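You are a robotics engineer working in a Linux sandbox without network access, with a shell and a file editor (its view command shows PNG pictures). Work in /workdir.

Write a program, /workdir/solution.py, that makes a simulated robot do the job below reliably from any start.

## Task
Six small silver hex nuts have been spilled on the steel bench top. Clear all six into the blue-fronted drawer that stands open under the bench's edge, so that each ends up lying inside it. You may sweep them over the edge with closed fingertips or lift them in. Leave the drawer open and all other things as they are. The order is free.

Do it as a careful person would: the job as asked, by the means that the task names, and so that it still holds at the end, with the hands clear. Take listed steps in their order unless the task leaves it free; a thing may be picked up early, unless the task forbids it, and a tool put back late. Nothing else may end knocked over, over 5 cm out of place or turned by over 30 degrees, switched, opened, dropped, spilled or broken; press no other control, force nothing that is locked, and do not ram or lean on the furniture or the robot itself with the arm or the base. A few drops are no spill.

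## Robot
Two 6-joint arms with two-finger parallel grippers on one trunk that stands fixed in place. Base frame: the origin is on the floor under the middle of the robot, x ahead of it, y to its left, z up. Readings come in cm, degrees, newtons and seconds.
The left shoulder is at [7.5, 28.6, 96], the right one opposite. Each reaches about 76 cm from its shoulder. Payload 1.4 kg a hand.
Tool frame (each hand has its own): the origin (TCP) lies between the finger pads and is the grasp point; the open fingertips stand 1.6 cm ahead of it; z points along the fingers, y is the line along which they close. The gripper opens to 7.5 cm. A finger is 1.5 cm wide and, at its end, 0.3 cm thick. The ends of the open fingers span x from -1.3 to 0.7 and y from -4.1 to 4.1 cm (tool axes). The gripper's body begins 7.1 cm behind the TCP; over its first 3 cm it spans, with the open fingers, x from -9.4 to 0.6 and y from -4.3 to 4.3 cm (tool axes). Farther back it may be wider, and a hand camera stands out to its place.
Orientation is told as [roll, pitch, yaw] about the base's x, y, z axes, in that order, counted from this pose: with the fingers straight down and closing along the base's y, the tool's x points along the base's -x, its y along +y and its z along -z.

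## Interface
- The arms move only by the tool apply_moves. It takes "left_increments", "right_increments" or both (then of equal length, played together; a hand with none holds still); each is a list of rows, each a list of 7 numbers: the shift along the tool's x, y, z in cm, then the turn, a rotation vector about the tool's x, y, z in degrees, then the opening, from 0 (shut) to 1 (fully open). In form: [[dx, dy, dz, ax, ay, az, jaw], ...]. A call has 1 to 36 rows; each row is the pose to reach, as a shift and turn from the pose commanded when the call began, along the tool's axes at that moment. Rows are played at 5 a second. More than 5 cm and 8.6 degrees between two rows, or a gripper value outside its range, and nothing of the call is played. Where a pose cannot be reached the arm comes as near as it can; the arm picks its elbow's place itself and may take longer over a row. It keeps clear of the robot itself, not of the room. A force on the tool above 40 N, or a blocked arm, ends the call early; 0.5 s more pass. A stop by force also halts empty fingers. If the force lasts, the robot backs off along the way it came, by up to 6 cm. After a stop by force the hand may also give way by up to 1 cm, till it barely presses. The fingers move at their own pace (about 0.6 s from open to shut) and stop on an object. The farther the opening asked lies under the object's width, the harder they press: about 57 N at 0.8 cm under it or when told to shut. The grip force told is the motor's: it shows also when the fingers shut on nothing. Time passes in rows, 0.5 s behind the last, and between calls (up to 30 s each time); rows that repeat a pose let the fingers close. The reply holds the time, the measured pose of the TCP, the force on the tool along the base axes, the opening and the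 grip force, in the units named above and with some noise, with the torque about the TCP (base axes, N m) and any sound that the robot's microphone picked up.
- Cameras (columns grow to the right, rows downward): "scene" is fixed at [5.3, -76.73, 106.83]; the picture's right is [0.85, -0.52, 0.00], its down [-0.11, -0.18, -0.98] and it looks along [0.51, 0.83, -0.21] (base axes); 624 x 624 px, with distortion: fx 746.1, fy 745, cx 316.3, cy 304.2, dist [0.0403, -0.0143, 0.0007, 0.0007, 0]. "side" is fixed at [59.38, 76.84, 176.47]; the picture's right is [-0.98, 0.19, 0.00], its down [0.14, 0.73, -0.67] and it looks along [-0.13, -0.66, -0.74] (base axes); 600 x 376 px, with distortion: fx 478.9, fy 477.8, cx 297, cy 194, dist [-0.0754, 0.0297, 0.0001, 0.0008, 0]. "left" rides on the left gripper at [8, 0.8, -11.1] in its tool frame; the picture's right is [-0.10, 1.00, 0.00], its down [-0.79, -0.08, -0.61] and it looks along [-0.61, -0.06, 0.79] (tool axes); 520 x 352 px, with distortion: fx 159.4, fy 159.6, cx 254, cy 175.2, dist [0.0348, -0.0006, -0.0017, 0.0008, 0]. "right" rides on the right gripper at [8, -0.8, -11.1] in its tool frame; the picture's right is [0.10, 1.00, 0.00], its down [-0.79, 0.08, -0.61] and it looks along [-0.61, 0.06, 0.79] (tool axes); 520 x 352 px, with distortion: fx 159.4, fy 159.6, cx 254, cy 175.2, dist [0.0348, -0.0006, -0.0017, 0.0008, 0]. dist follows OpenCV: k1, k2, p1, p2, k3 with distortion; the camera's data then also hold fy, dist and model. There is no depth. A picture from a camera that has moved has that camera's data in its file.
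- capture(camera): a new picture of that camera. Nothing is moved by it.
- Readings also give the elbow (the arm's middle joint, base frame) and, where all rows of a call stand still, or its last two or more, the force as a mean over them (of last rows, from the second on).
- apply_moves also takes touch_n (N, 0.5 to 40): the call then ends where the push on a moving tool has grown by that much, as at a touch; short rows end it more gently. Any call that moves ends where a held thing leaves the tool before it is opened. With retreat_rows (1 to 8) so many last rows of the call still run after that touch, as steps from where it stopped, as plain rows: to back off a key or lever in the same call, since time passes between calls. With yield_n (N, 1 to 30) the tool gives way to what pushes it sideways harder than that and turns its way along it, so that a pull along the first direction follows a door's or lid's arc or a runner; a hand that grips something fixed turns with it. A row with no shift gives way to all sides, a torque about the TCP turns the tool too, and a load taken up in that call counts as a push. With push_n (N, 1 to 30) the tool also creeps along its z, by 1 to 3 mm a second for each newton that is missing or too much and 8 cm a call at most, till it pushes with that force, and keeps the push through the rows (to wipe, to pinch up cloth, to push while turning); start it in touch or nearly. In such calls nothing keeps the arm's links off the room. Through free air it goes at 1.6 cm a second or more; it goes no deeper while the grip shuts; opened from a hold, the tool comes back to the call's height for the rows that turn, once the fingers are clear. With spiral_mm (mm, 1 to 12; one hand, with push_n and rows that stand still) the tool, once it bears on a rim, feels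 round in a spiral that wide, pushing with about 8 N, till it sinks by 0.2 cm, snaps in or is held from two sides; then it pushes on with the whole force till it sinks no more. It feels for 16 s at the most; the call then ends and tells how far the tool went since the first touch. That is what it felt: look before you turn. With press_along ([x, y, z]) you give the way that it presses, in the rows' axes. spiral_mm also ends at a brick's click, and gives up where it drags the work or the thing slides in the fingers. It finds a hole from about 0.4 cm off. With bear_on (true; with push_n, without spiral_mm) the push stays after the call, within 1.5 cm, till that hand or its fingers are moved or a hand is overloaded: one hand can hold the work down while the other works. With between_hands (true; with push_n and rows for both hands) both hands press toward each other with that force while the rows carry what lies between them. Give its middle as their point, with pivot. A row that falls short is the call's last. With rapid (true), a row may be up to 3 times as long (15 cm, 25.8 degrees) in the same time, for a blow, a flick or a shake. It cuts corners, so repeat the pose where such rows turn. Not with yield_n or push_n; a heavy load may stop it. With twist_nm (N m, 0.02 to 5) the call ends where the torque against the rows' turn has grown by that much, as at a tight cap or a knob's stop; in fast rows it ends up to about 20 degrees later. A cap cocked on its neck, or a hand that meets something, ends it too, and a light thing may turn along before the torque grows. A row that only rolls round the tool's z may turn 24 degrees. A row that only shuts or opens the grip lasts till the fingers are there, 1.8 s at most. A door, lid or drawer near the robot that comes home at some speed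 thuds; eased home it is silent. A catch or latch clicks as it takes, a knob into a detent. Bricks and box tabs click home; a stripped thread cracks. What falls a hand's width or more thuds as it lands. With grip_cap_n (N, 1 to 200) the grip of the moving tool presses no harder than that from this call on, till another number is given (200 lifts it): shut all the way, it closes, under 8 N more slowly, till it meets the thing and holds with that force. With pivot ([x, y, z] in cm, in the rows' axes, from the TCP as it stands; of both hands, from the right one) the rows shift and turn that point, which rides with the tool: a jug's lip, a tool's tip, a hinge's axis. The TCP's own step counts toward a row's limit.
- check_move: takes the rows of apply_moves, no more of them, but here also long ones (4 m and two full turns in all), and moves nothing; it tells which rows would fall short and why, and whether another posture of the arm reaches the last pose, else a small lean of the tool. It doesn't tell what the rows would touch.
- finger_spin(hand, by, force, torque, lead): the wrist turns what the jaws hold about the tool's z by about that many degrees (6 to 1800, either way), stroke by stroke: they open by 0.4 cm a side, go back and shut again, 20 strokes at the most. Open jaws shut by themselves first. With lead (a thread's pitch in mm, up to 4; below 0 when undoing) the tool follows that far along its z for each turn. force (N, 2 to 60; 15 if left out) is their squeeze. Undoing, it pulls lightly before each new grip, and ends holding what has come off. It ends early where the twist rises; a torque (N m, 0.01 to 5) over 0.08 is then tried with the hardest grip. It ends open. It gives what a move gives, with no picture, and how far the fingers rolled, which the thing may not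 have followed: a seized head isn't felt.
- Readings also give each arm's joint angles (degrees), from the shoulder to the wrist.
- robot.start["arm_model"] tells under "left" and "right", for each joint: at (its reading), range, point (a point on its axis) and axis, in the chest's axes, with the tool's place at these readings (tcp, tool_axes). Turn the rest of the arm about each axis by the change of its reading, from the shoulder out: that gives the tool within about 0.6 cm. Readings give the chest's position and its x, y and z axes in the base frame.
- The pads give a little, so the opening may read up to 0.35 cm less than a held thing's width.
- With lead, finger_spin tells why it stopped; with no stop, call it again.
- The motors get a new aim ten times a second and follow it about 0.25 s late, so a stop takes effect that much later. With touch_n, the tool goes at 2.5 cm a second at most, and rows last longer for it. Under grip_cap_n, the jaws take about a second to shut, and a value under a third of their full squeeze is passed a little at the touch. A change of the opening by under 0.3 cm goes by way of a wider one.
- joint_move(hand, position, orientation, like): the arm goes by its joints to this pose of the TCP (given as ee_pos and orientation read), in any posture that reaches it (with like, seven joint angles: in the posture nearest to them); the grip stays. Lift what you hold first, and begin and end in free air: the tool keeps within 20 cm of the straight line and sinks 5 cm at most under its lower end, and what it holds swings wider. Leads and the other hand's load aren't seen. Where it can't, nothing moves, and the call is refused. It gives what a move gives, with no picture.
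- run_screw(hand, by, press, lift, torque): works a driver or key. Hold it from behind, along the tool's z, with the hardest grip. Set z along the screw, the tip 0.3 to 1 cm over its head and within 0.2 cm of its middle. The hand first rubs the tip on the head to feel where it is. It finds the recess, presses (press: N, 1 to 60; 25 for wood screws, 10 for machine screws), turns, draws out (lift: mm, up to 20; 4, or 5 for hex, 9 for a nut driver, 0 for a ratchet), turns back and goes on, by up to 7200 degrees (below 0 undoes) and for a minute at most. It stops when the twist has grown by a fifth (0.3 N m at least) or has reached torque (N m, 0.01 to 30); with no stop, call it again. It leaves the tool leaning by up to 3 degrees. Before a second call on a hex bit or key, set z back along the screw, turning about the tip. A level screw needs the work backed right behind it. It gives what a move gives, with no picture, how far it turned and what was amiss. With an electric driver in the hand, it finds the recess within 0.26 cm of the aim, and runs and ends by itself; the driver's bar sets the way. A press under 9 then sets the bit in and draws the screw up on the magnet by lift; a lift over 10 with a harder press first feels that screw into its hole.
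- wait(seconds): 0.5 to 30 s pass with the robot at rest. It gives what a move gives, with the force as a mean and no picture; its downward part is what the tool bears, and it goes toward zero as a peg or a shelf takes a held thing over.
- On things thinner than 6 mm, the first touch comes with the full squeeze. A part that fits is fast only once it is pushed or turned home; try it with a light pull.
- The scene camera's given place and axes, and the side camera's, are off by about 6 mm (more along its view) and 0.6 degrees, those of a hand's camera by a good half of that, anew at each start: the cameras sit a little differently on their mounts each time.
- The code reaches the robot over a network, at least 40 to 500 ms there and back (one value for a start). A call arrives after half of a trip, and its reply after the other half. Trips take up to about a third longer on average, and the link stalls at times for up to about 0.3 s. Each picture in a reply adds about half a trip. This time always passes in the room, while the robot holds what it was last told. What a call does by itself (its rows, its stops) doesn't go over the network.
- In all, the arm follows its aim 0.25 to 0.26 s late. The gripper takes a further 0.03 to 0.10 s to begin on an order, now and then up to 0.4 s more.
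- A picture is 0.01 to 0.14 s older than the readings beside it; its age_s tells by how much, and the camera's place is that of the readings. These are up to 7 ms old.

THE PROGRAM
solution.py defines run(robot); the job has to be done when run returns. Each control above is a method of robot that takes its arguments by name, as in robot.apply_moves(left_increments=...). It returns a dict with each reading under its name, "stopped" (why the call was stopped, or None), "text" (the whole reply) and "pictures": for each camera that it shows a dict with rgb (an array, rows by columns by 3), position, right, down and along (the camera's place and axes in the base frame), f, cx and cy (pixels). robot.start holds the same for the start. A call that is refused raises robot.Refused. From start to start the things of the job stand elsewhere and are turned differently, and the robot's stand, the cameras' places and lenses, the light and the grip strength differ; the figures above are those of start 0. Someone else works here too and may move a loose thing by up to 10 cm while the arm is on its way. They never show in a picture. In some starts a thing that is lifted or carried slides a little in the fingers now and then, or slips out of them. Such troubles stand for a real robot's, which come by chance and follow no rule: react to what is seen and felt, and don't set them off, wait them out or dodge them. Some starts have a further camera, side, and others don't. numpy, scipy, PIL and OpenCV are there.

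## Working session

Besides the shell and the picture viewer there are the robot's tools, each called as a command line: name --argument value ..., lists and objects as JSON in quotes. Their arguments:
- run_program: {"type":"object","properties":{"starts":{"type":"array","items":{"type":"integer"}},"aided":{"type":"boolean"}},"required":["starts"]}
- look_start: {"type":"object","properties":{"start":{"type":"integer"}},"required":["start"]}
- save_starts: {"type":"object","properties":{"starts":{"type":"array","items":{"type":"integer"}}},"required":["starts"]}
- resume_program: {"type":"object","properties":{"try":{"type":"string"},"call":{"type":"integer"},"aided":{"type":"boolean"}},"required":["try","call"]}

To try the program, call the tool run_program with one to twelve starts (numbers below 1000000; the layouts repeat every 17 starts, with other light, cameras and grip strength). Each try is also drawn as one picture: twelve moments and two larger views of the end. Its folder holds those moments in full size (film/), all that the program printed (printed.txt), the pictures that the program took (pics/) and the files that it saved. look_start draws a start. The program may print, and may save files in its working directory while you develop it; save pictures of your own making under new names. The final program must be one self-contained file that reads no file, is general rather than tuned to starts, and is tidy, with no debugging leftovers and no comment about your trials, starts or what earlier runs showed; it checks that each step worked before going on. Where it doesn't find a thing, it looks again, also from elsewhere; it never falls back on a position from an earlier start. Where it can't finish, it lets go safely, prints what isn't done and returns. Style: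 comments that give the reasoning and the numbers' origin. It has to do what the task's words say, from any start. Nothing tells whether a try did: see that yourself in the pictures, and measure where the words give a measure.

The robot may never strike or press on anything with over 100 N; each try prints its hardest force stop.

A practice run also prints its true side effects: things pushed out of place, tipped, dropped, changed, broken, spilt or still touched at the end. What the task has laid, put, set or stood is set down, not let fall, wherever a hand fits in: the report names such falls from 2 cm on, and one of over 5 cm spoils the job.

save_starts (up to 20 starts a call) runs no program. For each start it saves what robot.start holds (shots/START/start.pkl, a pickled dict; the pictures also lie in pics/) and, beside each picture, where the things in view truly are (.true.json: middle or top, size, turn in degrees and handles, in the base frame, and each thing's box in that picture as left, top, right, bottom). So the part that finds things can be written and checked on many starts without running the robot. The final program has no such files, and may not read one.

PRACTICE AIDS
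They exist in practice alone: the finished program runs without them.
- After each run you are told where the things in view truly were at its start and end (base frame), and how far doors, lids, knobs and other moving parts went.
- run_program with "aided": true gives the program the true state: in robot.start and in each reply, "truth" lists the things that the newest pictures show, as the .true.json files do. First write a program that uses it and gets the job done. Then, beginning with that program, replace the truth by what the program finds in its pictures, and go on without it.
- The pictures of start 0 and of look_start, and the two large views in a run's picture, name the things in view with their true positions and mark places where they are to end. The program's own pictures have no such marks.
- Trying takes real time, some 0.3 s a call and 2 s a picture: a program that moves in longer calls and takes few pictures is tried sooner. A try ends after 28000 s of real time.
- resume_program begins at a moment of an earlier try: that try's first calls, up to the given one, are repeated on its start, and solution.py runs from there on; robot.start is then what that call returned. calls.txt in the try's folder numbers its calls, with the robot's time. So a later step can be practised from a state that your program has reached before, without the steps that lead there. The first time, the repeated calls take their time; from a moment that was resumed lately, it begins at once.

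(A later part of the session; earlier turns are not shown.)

```bash
cd /workdir && cat > summ.py <<'E'
import pickle, json, glob, sys, numpy as np
for s in map(int,sys.argv[1:]):
    st=pickle.load(open(f'shots/{s}/start.pkl','rb'))
    th={}
    for f in glob.glob(f'shots/{s}/pics/*.true.json'):
        for t in json.load(open(f))['things']:
            th[(t['name'],tuple(t.get('centre',t.get('top'))))]=t
    print('==',s,list(st['pictures']),'L',st['left_ee_pos'],st['left_orientation'],'R',st['right_ee_pos'],'chest',st['chest position'])
    for c,p in st['pictures'].items():
        print('   ',c,p['rgb'].shape,p['position'],np.round(p['along'],2),p['f'],p['model'] if 'model' in p else None)
    print('   nuts',[k[1] for k in th if k[0]=='nut'], set(tuple(t['size']) for k,t in th.items() if k[0]=='nut'))
    for k,t in th.items():
        if k[0]!='nut': print('   ',k,{a:b for a,b in t.items() if a not in('name','centre','top','box','moves','shut_open')})
E
python3 summ.py $(seq 0 16)
```

```text
== 0 ['scene', 'right', 'left', 'side'] L [26.33, 6.95, 98.39] [0.7, 0.3, -0.1] R [27.67, -18.68, 103.4] chest [0.02, 0.01, 96.0]
    scene (624, 624, 3) [  5.3  -76.73 106.83] [ 0.51  0.83 -0.21] 746.1 radial
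    right (352, 520, 3) [ 19.49 -19.62 114.36] [ 0.62  0.07 -0.78] 159.4 radial
    left (352, 520, 3) [ 18.39   7.62 109.4 ] [ 0.6  -0.05 -0.79] 159.4 radial
    side (376, 600, 3) [ 59.38  76.84 176.47] [-0.13 -0.66 -0.74] 478.9 radial
   nuts [(64.1, -14.6, 82.4), (63.3, -26.8, 82.4), (53.4, -16.4, 82.4), (56.7, -9.6, 82.4), (47.2, 5.3, 82.4), (51.7, 9.6, 82.4)] {(1.9, 1.6, 0.8)}
    ('left bench drawer', (50.0, -5.0, 66.4)) {'size': [50.0, 40.0], 'yaw': -90.0}
    ('left bench drawer', (40.6, -5.0, 70.0)) {'handles': [[22.0, -5.0, 72.0]], 'axis': [-1.0, 0.0, 0.0], 'now': 16.0}
    ('tape measure', (38.0, -19.0, 69.7)) {'size': [7.2, 3.2, 6.7], 'yaw': -70.0, 'tilt': 1, 'foot_top_z': [66.4, 73.1]}
    ('flat screwdriver', (44.0, 7.0, 67.9)) {'size': [21.4, 3.4, 3.1], 'yaw': -93.0, 'tilt': 0, 'foot_top_z': [66.4, 69.5], 'handles': [[44.3, 13.0, 67.9]]}
    ('pliers', (52.2, 6.8, 67.2)) {'size': [17.3, 4.0, 1.6], 'yaw': -85.0, 'tilt': 1, 'foot_top_z': [66.2, 68.1], 'handles': [[52.7, 10.9, 67.1]]}
    ('socket', (49.0, -17.0, 67.8)) {'size': [1.9, 1.8, 2.8], 'yaw': -90.0, 'tilt': 0, 'foot_top_z': [66.4, 69.2]}
== 1 ['scene', 'right', 'left', 'side'] L [25.42, 10.28, 102.74] [0.2, -0.5, -0.2] R [31.04, -12.09, 98.46] chest [-0.0, -0.0, 96.0]
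    scene (624, 624, 3) [ -2.57  69.27 109.89] [ 0.54 -0.81 -0.22] 842.1 radial
    right (352, 520, 3) [ 22.99 -12.97 109.46] [ 0.61  0.07 -0.79] 159.4 radial
    left (352, 520, 3) [ 17.29  11.02 113.64] [ 0.62 -0.06 -0.79] 159.4 radial
    side (376, 600, 3) [ 42.35 -63.95 145.65] [-0.01  0.79 -0.61] 478.9 radial
   nuts [(39.4, 0.1, 82.4), (60.3, -9.6, 82.4), (53.8, 11.8, 82.4), (50.0, -3.1, 82.4), (48.2, 7.6, 82.4), (45.8, 3.2, 82.4)] {(1.9, 1.6, 0.8)}
    ('left bench drawer', (45.0, 0.0, 66.4)) {'size': [50.0, 40.0], 'yaw': -90.0}
    ('tape measure', (33.0, -14.0, 69.7)) {'size': [7.2, 3.2, 6.7], 'yaw': -70.0, 'tilt': 1, 'foot_top_z': [66.4, 73.1]}
    ('left bench drawer', (35.6, 0.0, 70.0)) {'handles': [[17.0, 0.0, 72.0]], 'axis': [-1.0, 0.0, 0.0], 'now': 16.0}
    ('socket', (44.0, -12.0, 67.8)) {'size': [1.9, 1.8, 2.8], 'yaw': -90.0, 'tilt': 0, 'foot_top_z': [66.4, 69.2]}
    ('flat screwdriver', (39.0, 12.0, 67.9)) {'size': [21.4, 3.4, 3.1], 'yaw': -93.0, 'tilt': 0, 'foot_top_z': [66.4, 69.5], 'handles': [[39.3, 18.0, 67.9]]}
    ('locating pin', (65.4, 2.5, 82.6)) {'size': [1.2, 1.2, 8.0], 'yaw': -176.0, 'tilt': 90, 'foot_top_z': [81.8, 83.3]}
    ('pliers', (47.2, 11.8, 67.2)) {'size': [17.3, 4.0, 1.6], 'yaw': -85.0, 'tilt': 1, 'foot_top_z': [66.2, 68.1], 'handles': [[47.7, 15.9, 67.1]]}
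    ('engine block', (73.0, -21.0, 89.0)) {'size': [19.6, 12.6, 14.0], 'yaw': -86.0, 'tilt': 0, 'foot_top_z': [82.0, 96.0]}
== 2 ['scene', 'right', 'left', 'side'] L [30.13, 14.25, 98.42] [-0.3, 0.0, -0.1] R [31.03, -12.08, 98.49] chest [-0.0, 0.01, 96.01]
    scene (624, 624, 3) [ 29.22 -77.79 104.22] [ 0.12  0.99 -0.11] 842.1 radial
    right (352, 520, 3) [ 23.01 -12.97 109.49] [ 0.61  0.07 -0.79] 159.4 radial
    left (352, 520, 3) [ 22.06  15.07 109.42] [ 0.61 -0.06 -0.79] 159.4 radial
    side (376, 600, 3) [ 46.57  72.32 141.36] [-0.09 -0.77 -0.64] 392.1 radial
   nuts [(46.2, 6.4, 82.4), (53.7, -10.7, 82.4), (45.7, 17.5, 82.4), (45.9, -5.3, 82.4), (50.9, 7.1, 82.4), (57.9, 8.1, 82.4)] {(1.9, 1.6, 0.8)}
    ('tape measure', (33.0, -9.0, 69.7)) {'size': [7.2, 3.2, 6.7], 'yaw': -70.0, 'tilt': 1, 'foot_top_z': [66.4, 73.1]}
    ('left bench drawer', (35.6, 5.0, 70.0)) {'handles': [[17.0, 5.0, 72.0]], 'axis': [-1.0, 0.0, 0.0], 'now': 16.0}
    ('flat screwdriver', (39.0, 17.0, 67.9)) {'size': [21.4, 3.4, 3.1], 'yaw': -93.0, 'tilt': 0, 'foot_top_z': [66.4, 69.5], 'handles': [[39.3, 23.0, 67.9]]}
    ('locating pin', (65.4, 7.5, 82.6)) {'size': [1.2, 1.2, 8.0], 'yaw': -176.0, 'tilt': 90, 'foot_top_z': [81.8, 83.3]}
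    ('locating pin', (71.0, 15.4, 86.8)) {'size': [1.2, 1.2, 8.0], 'yaw': -90.0, 'tilt': 0, 'foot_top_z': [82.8, 90.8]}
    ('locating pin', (71.0, 11.6, 86.8)) {'size': [1.2, 1.2, 8.0], 'yaw': -90.0, 'tilt': 0, 'foot_top_z': [82.8, 90.8]}
    ('locating pin', (71.0, 19.1, 86.8)) {'size': [1.2, 1.2, 8.0], 'yaw': -90.0, 'tilt': 0, 'foot_top_z': [82.8, 90.8]}
    ('engine block', (73.0, -16.0, 89.0)) {'size': [19.6, 12.6, 14.0], 'yaw': -86.0, 'tilt': 0, 'foot_top_z': [82.0, 96.0]}
    ('pin block', (71.0, 13.5, 83.7)) {'size': [15.0, 4.0, 3.4], 'yaw': -90.0, 'tilt': 0, 'foot_top_z': [82.0, 85.4]}
== 3 ['scene', 'right', 'left', 'side'] L [33.13, 21.29, 98.44] [-0.5, 0.0, -0.1] R [28.23, -42.78, 100.7] chest [0.01, 0.01, 95.99]
    scene (624, 624, 3) [-10.19  66.87 105.16] [ 0.63 -0.76 -0.17] 674.7 radial
    right (352, 520, 3) [ 20.31 -43.48 111.84] [ 0.6   0.06 -0.8 ] 159.4 radial
    left (352, 520, 3) [ 25.1   22.11 109.4 ] [ 0.61 -0.07 -0.79] 159.4 radial
    side (376, 600, 3) [103.05 -39.43 190.97] [-0.5   0.39 -0.77] 478.9 radial
   nuts [(47.3, -3.9, 82.4), (54.5, -0.2, 82.4), (38.1, 9.6, 82.4), (49.1, 9.6, 82.4), (48.3, -0.2, 82.4), (55.6, 27.2, 82.4)] {(1.9, 1.6, 0.8)}
    ('left bench drawer', (45.0, 5.0, 66.4)) {'size': [50.0, 40.0], 'yaw': -90.0}
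    ('flat screwdriver', (39.0, 17.0, 67.9)) {'size': [21.4, 3.4, 3.1], 'yaw': -93.0, 'tilt': 0, 'foot_top_z': [66.4, 69.5], 'handles': [[39.3, 23.0, 67.9]]}
    ('left bench drawer', (35.6, 5.0, 70.0)) {'handles': [[17.0, 5.0, 72.0]], 'axis': [-1.0, 0.0, 0.0], 'now': 16.0}
    ('pliers', (47.2, 16.8, 67.2)) {'size': [17.3, 4.0, 1.6], 'yaw': -85.0, 'tilt': 1, 'foot_top_z': [66.2, 68.1], 'handles': [[47.7, 20.9, 67.1]]}
    ('locating pin', (65.4, 7.5, 82.6)) {'size': [1.2, 1.2, 8.0], 'yaw': -176.0, 'tilt': 90, 'foot_top_z': [81.8, 83.3]}
    ('locating pin', (71.0, 19.1, 86.8)) {'size': [1.2, 1.2, 8.0], 'yaw': -90.0, 'tilt': 0, 'foot_top_z': [82.8, 90.8]}
    ('locating pin', (71.0, 15.4, 86.8)) {'size': [1.2, 1.2, 8.0], 'yaw': -90.0, 'tilt': 0, 'foot_top_z': [82.8, 90.8]}
    ('locating pin', (71.0, 11.6, 86.8)) {'size': [1.2, 1.2, 8.0], 'yaw': -90.0, 'tilt': 0, 'foot_top_z': [82.8, 90.8]}
    ('pin block', (71.0, 13.5, 83.7)) {'size': [15.0, 4.0, 3.4], 'yaw': -90.0, 'tilt': 0, 'foot_top_z': [82.0, 85.4]}
    ('tape measure', (33.0, -9.0, 69.7)) {'size': [7.2, 3.2, 6.7], 'yaw': -70.0, 'tilt': 1, 'foot_top_z': [66.4, 73.1]}
== 4 ['scene', 'right', 'left', 'side'] L [31.51, 10.84, 98.53] [-0.7, -0.1, -0.2] R [24.97, -10.73, 102.06] chest [0.01, 0.0, 96.01]
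    scene (624, 624, 3) [ 20.85  79.71 119.81] [ 0.19 -0.89 -0.42] 680.2 radial
    right (352, 520, 3) [ 16.91 -11.66 113.1 ] [ 0.61  0.07 -0.79] 159.4 radial
    left (352, 520, 3) [ 23.46  11.78 109.47] [ 0.61 -0.07 -0.79] 159.4 radial
    side (376, 600, 3) [ 59.64  91.58 167.63] [-0.18 -0.72 -0.67] 478.9 radial
   nuts [(56.8, -0.2, 82.4), (61.0, -19.6, 82.4), (37.9, 3.7, 82.4), (54.0, -7.7, 82.4), (47.7, 16.5, 82.4), (50.3, 10.7, 82.4)] {(1.9, 1.6, 0.8)}
    ('left bench drawer', (35.6, 0.0, 70.0)) {'handles': [[17.0, 0.0, 72.0]], 'axis': [-1.0, 0.0, 0.0], 'now': 16.0}
    ('flat screwdriver', (39.0, 12.0, 67.9)) {'size': [21.4, 3.4, 3.1], 'yaw': -93.0, 'tilt': 0, 'foot_top_z': [66.4, 69.5], 'handles': [[39.3, 18.0, 67.9]]}
    ('tape measure', (33.0, -14.0, 69.7)) {'size': [7.2, 3.2, 6.7], 'yaw': -70.0, 'tilt': 1, 'foot_top_z': [66.4, 73.1]}
    ('locating pin', (65.4, 2.5, 82.6)) {'size': [1.2, 1.2, 8.0], 'yaw': -176.0, 'tilt': 90, 'foot_top_z': [81.8, 83.3]}
    ('locating pin', (71.0, 10.4, 86.8)) {'size': [1.2, 1.2, 8.0], 'yaw': -90.0, 'tilt': 0, 'foot_top_z': [82.8, 90.8]}
    ('locating pin', (71.0, 14.1, 86.8)) {'size': [1.2, 1.2, 8.0], 'yaw': -90.0, 'tilt': 0, 'foot_top_z': [82.8, 90.8]}
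    ('locating pin', (71.0, 6.6, 86.8)) {'size': [1.2, 1.2, 8.0], 'yaw': -90.0, 'tilt': 0, 'foot_top_z': [82.8, 90.8]}
    ('pin block', (71.0, 8.5, 83.7)) {'size': [15.0, 4.0, 3.4], 'yaw': -90.0, 'tilt': 0, 'foot_top_z': [82.0, 85.4]}
== 5 ['scene', 'right', 'left', 'side'] L [29.89, 14.67, 98.48] [-0.5, 0.0, -0.1] R [26.39, -46.52, 98.26] chest [-0.01, -0.01, 96.0]
    scene (624, 624, 3) [ 51.55 -94.71 119.06] [-0.12  0.95 -0.29] 842.1 radial
    right (352, 520, 3) [ 18.36 -47.13 109.32] [ 0.61  0.05 -0.79] 159.4 radial
    left (352, 520, 3) [ 21.82  15.6  109.42] [ 0.61 -0.07 -0.79] 159.4 radial
    side (376, 600, 3) [ 77.23  50.08 138.72] [-0.42 -0.7  -0.58] 470.9 radial
   nuts [(51.6, -24.0, 82.4), (53.3, -10.3, 82.4), (42.1, 2.2, 82.4), (60.1, 7.3, 82.4), (48.0, 6.8, 82.4), (53.6, 13.3, 82.4)] {(1.9, 1.6, 0.8)}
    ('flat screwdriver', (44.0, 7.0, 67.9)) {'size': [21.4, 3.4, 3.1], 'yaw': -93.0, 'tilt': 0, 'foot_top_z': [66.4, 69.5], 'handles': [[44.3, 13.0, 67.9]]}
    ('left bench drawer', (40.6, -5.0, 70.0)) {'handles': [[22.0, -5.0, 72.0]], 'axis': [-1.0, 0.0, 0.0], 'now': 16.0}
    ('tape measure', (38.0, -19.0, 69.7)) {'size': [7.2, 3.2, 6.7], 'yaw': -70.0, 'tilt': 1, 'foot_top_z': [66.4, 73.1]}
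== 6 ['scene', 'right', 'left', 'side'] L [29.74, 14.98, 98.47] [-0.6, -0.2, -0.2] R [26.55, -46.3, 100.34] chest [0.0, -0.01, 96.01]
    scene (624, 624, 3) [-14.4  -72.71 122.22] [ 0.62  0.72 -0.31] 842.1 radial
    right (352, 520, 3) [ 18.53 -46.96 111.42] [ 0.61  0.05 -0.79] 159.4 radial
    left (352, 520, 3) [ 21.64  15.86 109.45] [ 0.61 -0.07 -0.79] 159.4 radial
    side (376, 600, 3) [ 55.91 -84.79 139.32] [-0.17  0.87 -0.47] 478.9 radial
   nuts [(54.0, -15.4, 82.4), (56.3, -6.3, 82.4), (53.9, 4.1, 82.4), (57.1, -2.5, 82.4), (53.0, 8.7, 82.4), (54.8, 14.9, 82.4)] {(1.9, 1.6, 0.8)}
    ('left bench drawer', (45.0, 0.0, 66.4)) {'size': [50.0, 40.0], 'yaw': -90.0}
    ('flat screwdriver', (39.0, 12.0, 67.9)) {'size': [21.4, 3.4, 3.1], 'yaw': -93.0, 'tilt': 0, 'foot_top_z': [66.4, 69.5], 'handles': [[39.3, 18.0, 67.9]]}
    ('left bench drawer', (35.6, 0.0, 70.0)) {'handles': [[17.0, 0.0, 72.0]], 'axis': [-1.0, 0.0, 0.0], 'now': 16.0}
    ('pliers', (47.2, 11.8, 67.2)) {'size': [17.3, 4.0, 1.6], 'yaw': -85.0, 'tilt': 1, 'foot_top_z': [66.2, 68.1], 'handles': [[47.7, 15.9, 67.1]]}
    ('locating pin', (65.4, 2.5, 82.6)) {'size': [1.2, 1.2, 8.0], 'yaw': -176.0, 'tilt': 90, 'foot_top_z': [81.8, 83.3]}
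    ('tape measure', (33.0, -14.0, 69.7)) {'size': [7.2, 3.2, 6.7], 'yaw': -70.0, 'tilt': 1, 'foot_top_z': [66.4, 73.1]}
    ('locating pin', (71.0, 14.1, 86.8)) {'size': [1.2, 1.2, 8.0], 'yaw': -90.0, 'tilt': 0, 'foot_top_z': [82.8, 90.8]}
    ('locating pin', (71.0, 10.4, 86.8)) {'size': [1.2, 1.2, 8.0], 'yaw': -90.0, 'tilt': 0, 'foot_top_z': [82.8, 90.8]}
    ('socket', (44.0, -12.0, 67.8)) {'size': [1.9, 1.8, 2.8], 'yaw': -90.0, 'tilt': 0, 'foot_top_z': [66.4, 69.2]}
    ('locating pin', (71.0, 6.6, 86.8)) {'size': [1.2, 1.2, 8.0], 'yaw': -90.0, 'tilt': 0, 'foot_top_z': [82.8, 90.8]}
== 7 ['scene', 'right', 'left', 'side'] L [27.65, 44.21, 101.16] [0.7, -0.1, 0.2] R [24.81, -11.1, 102.07] chest [0.03, -0.0, 96.0]
    scene (624, 624, 3) [ -6.   -69.93 110.61] [ 0.56  0.79 -0.23] 842.1 radial
    right (352, 520, 3) [ 16.82 -12.   113.09] [ 0.61  0.07 -0.79] 159.4 radial
    left (352, 520, 3) [ 19.55  44.84 112.09] [ 0.61 -0.05 -0.79] 159.4 radial
    side (376, 600, 3) [ 75.11 -57.56 148.59] [-0.38  0.66 -0.64] 478.9 radial
   nuts [(48.4, 0.1, 82.4), (48.3, -13.4, 82.4), (56.5, -3.8, 82.4), (41.6, -11.0, 82.4), (50.7, -9.3, 82.4), (49.7, 7.7, 82.4)] {(1.9, 1.6, 0.8)}
    ('left bench drawer', (45.0, -5.0, 66.4)) {'size': [50.0, 40.0], 'yaw': -90.0}
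    ('left bench drawer', (35.6, -5.0, 70.0)) {'handles': [[17.0, -5.0, 72.0]], 'axis': [-1.0, 0.0, 0.0], 'now': 16.0}
    ('tape measure', (33.0, -19.0, 69.7)) {'size': [7.2, 3.2, 6.7], 'yaw': -70.0, 'tilt': 1, 'foot_top_z': [66.4, 73.1]}
    ('socket', (44.0, -17.0, 67.8)) {'size': [1.9, 1.8, 2.8], 'yaw': -90.0, 'tilt': 0, 'foot_top_z': [66.4, 69.2]}
    ('flat screwdriver', (39.0, 7.0, 67.9)) {'size': [21.4, 3.4, 3.1], 'yaw': -93.0, 'tilt': 0, 'foot_top_z': [66.4, 69.5], 'handles': [[39.3, 13.0, 67.9]]}
== 8 ['scene', 'right', 'left', 'side'] L [29.84, 14.63, 98.44] [-0.5, 0.3, -0.3] R [26.51, -6.0, 98.5] chest [-0.0, 0.0, 95.99]
    scene (624, 624, 3) [  9.23  81.32 106.85] [ 0.33 -0.9  -0.28] 659.5 radial
    right (352, 520, 3) [ 18.52  -6.94 109.55] [ 0.61  0.07 -0.79] 159.4 radial
    left (352, 520, 3) [ 21.78  15.55 109.42] [ 0.61 -0.07 -0.79] 159.4 radial
    side (376, 600, 3) [ 91.03  30.16 154.71] [-0.58 -0.38 -0.72] 478.9 radial
   nuts [(39.6, 7.0, 82.4), (60.7, -12.0, 82.4), (57.2, 6.0, 82.4), (52.3, 13.5, 82.4), (42.4, 24.7, 82.4), (53.4, 1.1, 82.4)] {(1.9, 1.6, 0.8)}
    ('left bench drawer', (45.0, 5.0, 66.4)) {'size': [50.0, 40.0], 'yaw': -90.0}
    ('tape measure', (33.0, -9.0, 69.7)) {'size': [7.2, 3.2, 6.7], 'yaw': -70.0, 'tilt': 1, 'foot_top_z': [66.4, 73.1]}
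    ('left bench drawer', (35.6, 5.0, 70.0)) {'handles': [[17.0, 5.0, 72.0]], 'axis': [-1.0, 0.0, 0.0], 'now': 16.0}
    ('flat screwdriver', (39.0, 17.0, 67.9)) {'size': [21.4, 3.4, 3.1], 'yaw': -93.0, 'tilt': 0, 'foot_top_z': [66.4, 69.5], 'handles': [[39.3, 23.0, 67.9]]}
    ('socket', (44.0, -7.0, 67.8)) {'size': [1.9, 1.8, 2.8], 'yaw': -90.0, 'tilt': 0, 'foot_top_z': [66.4, 69.2]}
    ('locating pin', (65.4, 7.5, 82.6)) {'size': [1.2, 1.2, 8.0], 'yaw': -176.0, 'tilt': 90, 'foot_top_z': [81.8, 83.3]}
    ('locating pin', (71.0, 15.4, 86.8)) {'size': [1.2, 1.2, 8.0], 'yaw': -90.0, 'tilt': 0, 'foot_top_z': [82.8, 90.8]}
    ('locating pin', (71.0, 11.6, 86.8)) {'size': [1.2, 1.2, 8.0], 'yaw': -90.0, 'tilt': 0, 'foot_top_z': [82.8, 90.8]}
    ('locating pin', (71.0, 19.1, 86.8)) {'size': [1.2, 1.2, 8.0], 'yaw': -90.0, 'tilt': 0, 'foot_top_z': [82.8, 90.8]}
    ('pin block', (71.0, 13.5, 83.7)) {'size': [15.0, 4.0, 3.4], 'yaw': -90.0, 'tilt': 0, 'foot_top_z': [82.0, 85.4]}
== 9 ['scene', 'right', 'left', 'side'] L [31.2, 11.78, 98.51] [-0.6, 0.0, 0.0] R [30.85, -12.92, 98.46] chest [0.01, -0.0, 95.98]
    scene (624, 624, 3) [ 12.92  73.47 120.7 ] [ 0.31 -0.84 -0.44] 635.9 radial
    right (352, 520, 3) [ 22.74 -13.73 109.45] [ 0.61  0.06 -0.79] 159.4 radial
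    left (352, 520, 3) [ 23.16  12.64 109.46] [ 0.61 -0.07 -0.79] 159.4 radial
    side (376, 600, 3) [ 78.09  74.72 176.51] [-0.32 -0.61 -0.72] 478.9 radial
   nuts [(43.5, 0.2, 82.4), (57.5, -18.4, 82.4), (50.6, -0.8, 82.4), (57.2, -8.3, 82.4), (49.8, 21.4, 82.4), (49.1, 6.8, 82.4)] {(1.9, 1.6, 0.8)}
    ('tape measure', (33.0, -14.0, 69.7)) {'size': [7.2, 3.2, 6.7], 'yaw': -70.0, 'tilt': 1, 'foot_top_z': [66.4, 73.1]}
    ('left bench drawer', (35.6, 0.0, 70.0)) {'handles': [[17.0, 0.0, 72.0]], 'axis': [-1.0, 0.0, 0.0], 'now': 16.0}
    ('flat screwdriver', (39.0, 12.0, 67.9)) {'size': [21.4, 3.4, 3.1], 'yaw': -93.0, 'tilt': 0, 'foot_top_z': [66.4, 69.5], 'handles': [[39.3, 18.0, 67.9]]}
    ('locating pin', (65.4, 2.5, 82.6)) {'size': [1.2, 1.2, 8.0], 'yaw': -176.0, 'tilt': 90, 'foot_top_z': [81.8, 83.3]}
    ('locating pin', (71.0, 10.4, 86.8)) {'size': [1.2, 1.2, 8.0], 'yaw': -90.0, 'tilt': 0, 'foot_top_z': [82.8, 90.8]}
    ('locating pin', (71.0, 14.1, 86.8)) {'size': [1.2, 1.2, 8.0], 'yaw': -90.0, 'tilt': 0, 'foot_top_z': [82.8, 90.8]}
    ('locating pin', (71.0, 6.6, 86.8)) {'size': [1.2, 1.2, 8.0], 'yaw': -90.0, 'tilt': 0, 'foot_top_z': [82.8, 90.8]}
    ('pin block', (71.0, 8.5, 83.7)) {'size': [15.0, 4.0, 3.4], 'yaw': -90.0, 'tilt': 0, 'foot_top_z': [82.0, 85.4]}
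    ('engine block', (73.0, -21.0, 89.0)) {'size': [19.6, 12.6, 14.0], 'yaw': -86.0, 'tilt': 0, 'foot_top_z': [82.0, 96.0]}
== 10 ['scene', 'right', 'left', 'side'] L [27.7, 18.5, 100.67] [-0.2, 0.3, 0.0] R [26.97, -4.93, 98.46] chest [0.01, 0.0, 96.0]
    scene (624, 624, 3) [ 26.37 -72.91 124.64] [ 0.11  0.94 -0.32] 842.1 radial
    right (352, 520, 3) [ 18.83  -5.73 109.43] [ 0.62  0.06 -0.79] 159.4 radial
    left (352, 520, 3) [ 19.69  19.39 111.7 ] [ 0.6  -0.06 -0.79] 159.4 radial
    side (376, 600, 3) [  3.58  71.28 131.5 ] [ 0.39 -0.73 -0.55] 369.7 radial
   nuts [(44.8, 5.3, 82.4), (53.6, 0.3, 82.4), (49.6, 10.0, 82.4), (49.1, 15.7, 82.4), (39.4, 19.1, 82.4), (53.6, 19.6, 82.4)] {(1.9, 1.6, 0.8)}
    ('tape measure', (33.0, -9.0, 69.7)) {'size': [7.2, 3.2, 6.7], 'yaw': -70.0, 'tilt': 1, 'foot_top_z': [66.4, 73.1]}
    ('left bench drawer', (35.6, 5.0, 70.0)) {'handles': [[17.0, 5.0, 72.0]], 'axis': [-1.0, 0.0, 0.0], 'now': 16.0}
    ('flat screwdriver', (39.0, 17.0, 67.9)) {'size': [21.4, 3.4, 3.1], 'yaw': -93.0, 'tilt': 0, 'foot_top_z': [66.4, 69.5], 'handles': [[39.3, 23.0, 67.9]]}
    ('locating pin', (65.4, 7.5, 82.6)) {'size': [1.2, 1.2, 8.0], 'yaw': -176.0, 'tilt': 90, 'foot_top_z': [81.8, 83.3]}
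== 11 ['scene', 'right', 'left', 'side'] L [25.78, 9.0, 102.48] [-0.5, 0.0, 0.0] R [31.78, -10.22, 98.47] chest [-0.01, -0.02, 96.0]
    scene (624, 624, 3) [-10.88  68.98 109.03] [ 0.54 -0.82 -0.2 ] 842.1 radial
    right (352, 520, 3) [ 23.7  -11.04 109.49] [ 0.61  0.06 -0.79] 159.4 radial
    left (352, 520, 3) [ 17.72   9.89 113.42] [ 0.61 -0.07 -0.79] 159.4 radial
    side (376, 600, 3) [ 65.75 -59.77 147.06] [-0.33  0.7  -0.63] 478.9 radial
   nuts [(37.7, -4.4, 82.4), (59.0, -8.5, 82.4), (41.9, -9.3, 82.4), (58.0, 9.4, 82.4), (57.1, 3.9, 82.4), (49.1, 14.2, 82.4)] {(1.9, 1.6, 0.8)}
    ('left bench drawer', (45.0, 0.0, 66.4)) {'size': [50.0, 40.0], 'yaw': -90.0}
    ('tape measure', (33.0, -14.0, 69.7)) {'size': [7.2, 3.2, 6.7], 'yaw': -70.0, 'tilt': 1, 'foot_top_z': [66.4, 73.1]}
    ('left bench drawer', (35.6, 0.0, 70.0)) {'handles': [[17.0, 0.0, 72.0]], 'axis': [-1.0, 0.0, 0.0], 'now': 16.0}
    ('socket', (44.0, -12.0, 67.8)) {'size': [1.9, 1.8, 2.8], 'yaw': -90.0, 'tilt': 0, 'foot_top_z': [66.4, 69.2]}
    ('flat screwdriver', (39.0, 12.0, 67.9)) {'size': [21.4, 3.4, 3.1], 'yaw': -93.0, 'tilt': 0, 'foot_top_z': [66.4, 69.5], 'handles': [[39.3, 18.0, 67.9]]}
    ('torch', (54.0, -13.0, 68.6)) {'size': [16.7, 4.4, 4.4], 'yaw': -80.0, 'tilt': 0, 'foot_top_z': [66.4, 70.8], 'handles': [[53.5, -10.7, 68.2]]}
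    ('locating pin', (65.4, 2.5, 82.6)) {'size': [1.2, 1.2, 8.0], 'yaw': -176.0, 'tilt': 90, 'foot_top_z': [81.8, 83.3]}
    ('pliers', (47.2, 11.8, 67.2)) {'size': [17.3, 4.0, 1.6], 'yaw': -85.0, 'tilt': 1, 'foot_top_z': [66.2, 68.1], 'handles': [[47.7, 15.9, 67.1]]}
    ('engine block', (73.0, -21.0, 89.0)) {'size': [19.6, 12.6, 14.0], 'yaw': -86.0, 'tilt': 0, 'foot_top_z': [82.0, 96.0]}
    ('locating pin', (71.0, 6.6, 86.8)) {'size': [1.2, 1.2, 8.0], 'yaw': -90.0, 'tilt': 0, 'foot_top_z': [82.8, 90.8]}
== 12 ['scene', 'right', 'left', 'side'] L [30.99, 12.17, 98.47] [-0.4, 0.0, -0.2] R [25.37, -9.86, 102.17] chest [0.0, -0.01, 95.99]
    scene (624, 624, 3) [ 41.36  84.84 108.31] [-0.07 -0.96 -0.27] 723.7 radial
    right (352, 520, 3) [ 17.31 -10.79 113.19] [ 0.61  0.07 -0.79] 159.4 radial
    left (352, 520, 3) [ 22.93  13.12 109.43] [ 0.61 -0.07 -0.79] 159.4 radial
    side (376, 600, 3) [ 59.71 -56.66 152.15] [-0.24  0.67 -0.71] 478.9 radial
   nuts [(48.2, -4.1, 82.4), (59.4, -7.7, 82.4), (42.8, -6.2, 82.4), (50.0, -14.5, 82.4), (52.7, 9.6, 82.4), (38.8, 7.2, 82.4)] {(1.9, 1.6, 0.8)}
    ('left bench drawer', (35.6, 0.0, 70.0)) {'handles': [[17.0, 0.0, 72.0]], 'axis': [-1.0, 0.0, 0.0], 'now': 16.0}
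    ('flat screwdriver', (39.0, 12.0, 67.9)) {'size': [21.4, 3.4, 3.1], 'yaw': -93.0, 'tilt': 0, 'foot_top_z': [66.4, 69.5], 'handles': [[39.3, 18.0, 67.9]]}
    ('tape measure', (33.0, -14.0, 69.7)) {'size': [7.2, 3.2, 6.7], 'yaw': -70.0, 'tilt': 1, 'foot_top_z': [66.4, 73.1]}
    ('locating pin', (65.4, 2.5, 82.6)) {'size': [1.2, 1.2, 8.0], 'yaw': -176.0, 'tilt': 90, 'foot_top_z': [81.8, 83.3]}
    ('locating pin', (71.0, 14.1, 86.8)) {'size': [1.2, 1.2, 8.0], 'yaw': -90.0, 'tilt': 0, 'foot_top_z': [82.8, 90.8]}
    ('locating pin', (71.0, 10.4, 86.8)) {'size': [1.2, 1.2, 8.0], 'yaw': -90.0, 'tilt': 0, 'foot_top_z': [82.8, 90.8]}
    ('locating pin', (71.0, 6.6, 86.8)) {'size': [1.2, 1.2, 8.0], 'yaw': -90.0, 'tilt': 0, 'foot_top_z': [82.8, 90.8]}
    ('pin block', (71.0, 8.5, 83.7)) {'size': [15.0, 4.0, 3.4], 'yaw': -90.0, 'tilt': 0, 'foot_top_z': [82.0, 85.4]}
== 13 ['scene', 'right', 'left', 'side'] L [30.15, 13.94, 98.48] [-0.5, 0.1, -0.2] R [27.85, -43.98, 98.16] chest [-0.01, 0.01, 96.02]
    scene (624, 624, 3) [ 47.17 -93.07 118.44] [-0.14  0.96 -0.24] 842.1 radial
    right (352, 520, 3) [ 19.82 -44.62 109.24] [ 0.61  0.05 -0.79] 159.4 radial
    left (352, 520, 3) [ 22.12  14.88 109.47] [ 0.61 -0.07 -0.79] 159.4 radial
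    side (376, 600, 3) [ 93.19 -40.4  153.94] [-0.61  0.45 -0.65] 478.9 radial
   nuts [(41.3, -15.4, 82.4), (54.4, -5.2, 82.4), (47.9, 2.2, 82.4), (57.5, 13.7, 82.4), (42.7, 21.2, 82.4), (42.6, 16.7, 82.4)] {(1.9, 1.6, 0.8)}
    ('flat screwdriver', (39.0, 12.0, 67.9)) {'size': [21.4, 3.4, 3.1], 'yaw': -93.0, 'tilt': 0, 'foot_top_z': [66.4, 69.5], 'handles': [[39.3, 18.0, 67.9]]}
    ('left bench drawer', (35.6, 0.0, 70.0)) {'handles': [[17.0, 0.0, 72.0]], 'axis': [-1.0, 0.0, 0.0], 'now': 16.0}
    ('locating pin', (65.4, 2.5, 82.6)) {'size': [1.2, 1.2, 8.0], 'yaw': -176.0, 'tilt': 90, 'foot_top_z': [81.8, 83.3]}
    ('tape measure', (33.0, -14.0, 69.7)) {'size': [7.2, 3.2, 6.7], 'yaw': -70.0, 'tilt': 1, 'foot_top_z': [66.4, 73.1]}
    ('locating pin', (71.0, 14.1, 86.8)) {'size': [1.2, 1.2, 8.0], 'yaw': -90.0, 'tilt': 0, 'foot_top_z': [82.8, 90.8]}
    ('locating pin', (71.0, 10.4, 86.8)) {'size': [1.2, 1.2, 8.0], 'yaw': -90.0, 'tilt': 0, 'foot_top_z': [82.8, 90.8]}
    ('locating pin', (71.0, 6.6, 86.8)) {'size': [1.2, 1.2, 8.0], 'yaw': -90.0, 'tilt': 0, 'foot_top_z': [82.8, 90.8]}
    ('pin block', (71.0, 8.5, 83.7)) {'size': [15.0, 4.0, 3.4], 'yaw': -90.0, 'tilt': 0, 'foot_top_z': [82.0, 85.4]}
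== 14 ['scene', 'right', 'left', 'side'] L [26.44, 7.15, 100.81] [0.1, -0.4, 0.0] R [24.71, -47.13, 103.32] chest [-0.0, -0.01, 95.99]
    scene (624, 624, 3) [ 61.76 -93.38 121.87] [-0.25  0.92 -0.29] 842.1 radial
    right (352, 520, 3) [ 16.65 -47.74 114.39] [ 0.61  0.05 -0.79] 159.4 radial
    left (352, 520, 3) [ 18.32   7.97 111.71] [ 0.61 -0.06 -0.79] 159.4 radial
    side (376, 600, 3) [ 67.77  51.28 150.47] [-0.36 -0.6  -0.71] 431.9 radial
   nuts [(46.5, -20.8, 82.4), (47.6, -14.6, 82.4), (47.9, -0.2, 82.4), (48.5, -9.2, 82.4), (59.4, 17.0, 82.4), (48.4, 8.2, 82.4)] {(1.9, 1.6, 0.8)}
    ('left bench drawer', (40.6, 0.0, 70.0)) {'handles': [[22.0, 0.0, 72.0]], 'axis': [-1.0, 0.0, 0.0], 'now': 16.0}
    ('flat screwdriver', (44.0, 12.0, 67.9)) {'size': [21.4, 3.4, 3.1], 'yaw': -93.0, 'tilt': 0, 'foot_top_z': [66.4, 69.5], 'handles': [[44.3, 18.0, 67.9]]}
    ('tape measure', (38.0, -14.0, 69.7)) {'size': [7.2, 3.2, 6.7], 'yaw': -70.0, 'tilt': 1, 'foot_top_z': [66.4, 73.1]}
== 15 ['scene', 'right', 'left', 'side'] L [30.58, 13.24, 98.47] [-0.2, -0.1, -0.1] R [31.19, -11.91, 98.44] chest [-0.01, -0.01, 96.02]
    scene (624, 624, 3) [-11.43  68.92 104.05] [ 0.57 -0.81 -0.15] 842.1 radial
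    right (352, 520, 3) [ 23.11 -12.74 109.47] [ 0.61  0.06 -0.79] 159.4 radial
    left (352, 520, 3) [ 22.57  14.06 109.42] [ 0.61 -0.06 -0.79] 159.4 radial
    side (376, 600, 3) [ 66.08 -60.8  145.53] [-0.33  0.71 -0.62] 478.9 radial
   nuts [(49.6, -4.2, 82.4), (54.8, -7.5, 82.4), (38.9, -4.7, 82.4), (49.2, -12.2, 82.4), (39.7, 10.4, 82.4), (55.7, 14.3, 82.4)] {(1.9, 1.6, 0.8)}
    ('tape measure', (33.0, -14.0, 69.7)) {'size': [7.2, 3.2, 6.7], 'yaw': -70.0, 'tilt': 1, 'foot_top_z': [66.4, 73.1]}
    ('left bench drawer', (35.6, 0.0, 70.0)) {'handles': [[17.0, 0.0, 72.0]], 'axis': [-1.0, 0.0, 0.0], 'now': 16.0}
    ('flat screwdriver', (39.0, 12.0, 67.9)) {'size': [21.4, 3.4, 3.1], 'yaw': -93.0, 'tilt': 0, 'foot_top_z': [66.4, 69.5], 'handles': [[39.3, 18.0, 67.9]]}
    ('socket', (44.0, -12.0, 67.8)) {'size': [1.9, 1.8, 2.8], 'yaw': -90.0, 'tilt': 0, 'foot_top_z': [66.4, 69.2]}
    ('pliers', (47.2, 11.8, 67.2)) {'size': [17.3, 4.0, 1.6], 'yaw': -85.0, 'tilt': 1, 'foot_top_z': [66.2, 68.1], 'handles': [[47.7, 15.9, 67.1]]}
    ('torch', (54.0, -13.0, 68.6)) {'size': [16.7, 4.4, 4.4], 'yaw': -80.0, 'tilt': 0, 'foot_top_z': [66.4, 70.8], 'handles': [[53.5, -10.7, 68.2]]}
    ('locating pin', (65.4, 2.5, 82.6)) {'size': [1.2, 1.2, 8.0], 'yaw': -176.0, 'tilt': 90, 'foot_top_z': [81.8, 83.3]}
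    ('locating pin', (71.0, 14.1, 86.8)) {'size': [1.2, 1.2, 8.0], 'yaw': -90.0, 'tilt': 0, 'foot_top_z': [82.8, 90.8]}
    ('locating pin', (71.0, 10.4, 86.8)) {'size': [1.2, 1.2, 8.0], 'yaw': -90.0, 'tilt': 0, 'foot_top_z': [82.8, 90.8]}
    ('ratchet', (59.0, 10.0, 68.0)) {'size': [19.9, 3.4, 3.2], 'yaw': -90.0, 'tilt': 0, 'foot_top_z': [66.4, 69.6], 'handles': [[59.0, 15.3, 67.6]]}
== 16 ['scene', 'right', 'left', 'side'] L [30.16, 14.09, 98.43] [-0.3, 0.1, -0.2] R [25.83, -8.49, 101.89] chest [-0.01, 0.01, 95.99]
    scene (624, 624, 3) [ 45.71 -74.69 119.17] [-0.03  0.95 -0.3 ] 837.3 radial
    right (352, 520, 3) [ 17.8   -9.41 112.94] [ 0.61  0.07 -0.79] 159.4 radial
    left (352, 520, 3) [ 22.16  15.02 109.4 ] [ 0.61 -0.07 -0.79] 159.4 radial
    side (376, 600, 3) [ 59.82 -63.05 186.87] [-0.15  0.58 -0.8 ] 478.9 radial
   nuts [(53.4, 6.5, 82.4), (62.7, -12.4, 82.4), (47.2, 15.2, 82.4), (55.7, -8.0, 82.4), (38.1, 12.4, 82.4), (55.1, 24.2, 82.4)] {(1.9, 1.6, 0.8)}
    ('left bench drawer', (35.6, 5.0, 70.0)) {'handles': [[17.0, 5.0, 72.0]], 'axis': [-1.0, 0.0, 0.0], 'now': 16.0}
    ('flat screwdriver', (39.0, 17.0, 67.9)) {'size': [21.4, 3.4, 3.1], 'yaw': -93.0, 'tilt': 0, 'foot_top_z': [66.4, 69.5], 'handles': [[39.3, 23.0, 67.9]]}
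    ('tape measure', (33.0, -9.0, 69.7)) {'size': [7.2, 3.2, 6.7], 'yaw': -70.0, 'tilt': 1, 'foot_top_z': [66.4, 73.1]}
    ('locating pin', (65.4, 7.5, 82.6)) {'size': [1.2, 1.2, 8.0], 'yaw': -176.0, 'tilt': 90, 'foot_top_z': [81.8, 83.3]}
    ('locating pin', (71.0, 15.4, 86.8)) {'size': [1.2, 1.2, 8.0], 'yaw': -90.0, 'tilt': 0, 'foot_top_z': [82.8, 90.8]}
    ('locating pin', (71.0, 11.6, 86.8)) {'size': [1.2, 1.2, 8.0], 'yaw': -90.0, 'tilt': 0, 'foot_top_z': [82.8, 90.8]}
    ('locating pin', (71.0, 19.1, 86.8)) {'size': [1.2, 1.2, 8.0], 'yaw': -90.0, 'tilt': 0, 'foot_top_z': [82.8, 90.8]}
    ('pin block', (71.0, 13.5, 83.7)) {'size': [15.0, 4.0, 3.4], 'yaw': -90.0, 'tilt': 0, 'foot_top_z': [82.0, 85.4]}
```

```bash
cd /workdir && mkdir -p v && cat > mont.py <<'E'
import cv2, numpy as np, sys
def montage(files, cols, out, scale=1.0, labels=True):
    ims=[cv2.imread(f) if isinstance(f,str) else f for f in files]
    ims=[cv2.resize(i,None,fx=scale,fy=scale,interpolation=cv2.INTER_AREA if scale<1 else cv2.INTER_CUBIC) for i in ims]
    h=max(i.shape[0] for i in ims); w=max(i.shape[1] for i in ims)
    rows=(len(ims)+cols-1)//cols
    M=np.zeros((rows*h,cols*w,3),np.uint8)
    for k,i in enumerate(ims):
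        i=i.copy()
        if labels and isinstance(files[k],str):
            cv2.putText(i,files[k][-28:],(3,12),0,0.4,(0,255,255),1)
        M[k//cols*h:k//cols*h+i.shape[0],k%cols*w:k%cols*w+i.shape[1]]=i
    cv2.imwrite(out,M)
if __name__=='__main__':
    montage(sys.argv[4:],int(sys.argv[2]),sys.argv[1],float(sys.argv[3]))
E
python3 mont.py v/a.png 3 0.9 shots/{1,2,3,4,5,6}/pics/000_scene.png; python3 mont.py v/b.png 3 1 shots/{1,2,3,4,5,6,7,8,9}/pics/000_side.png;  python3 mont.py v/c.png 3 1.2 shots/{1,2,3,4,5,6,7,8,9}/pics/000_left.png
```

```text
(no output)
```

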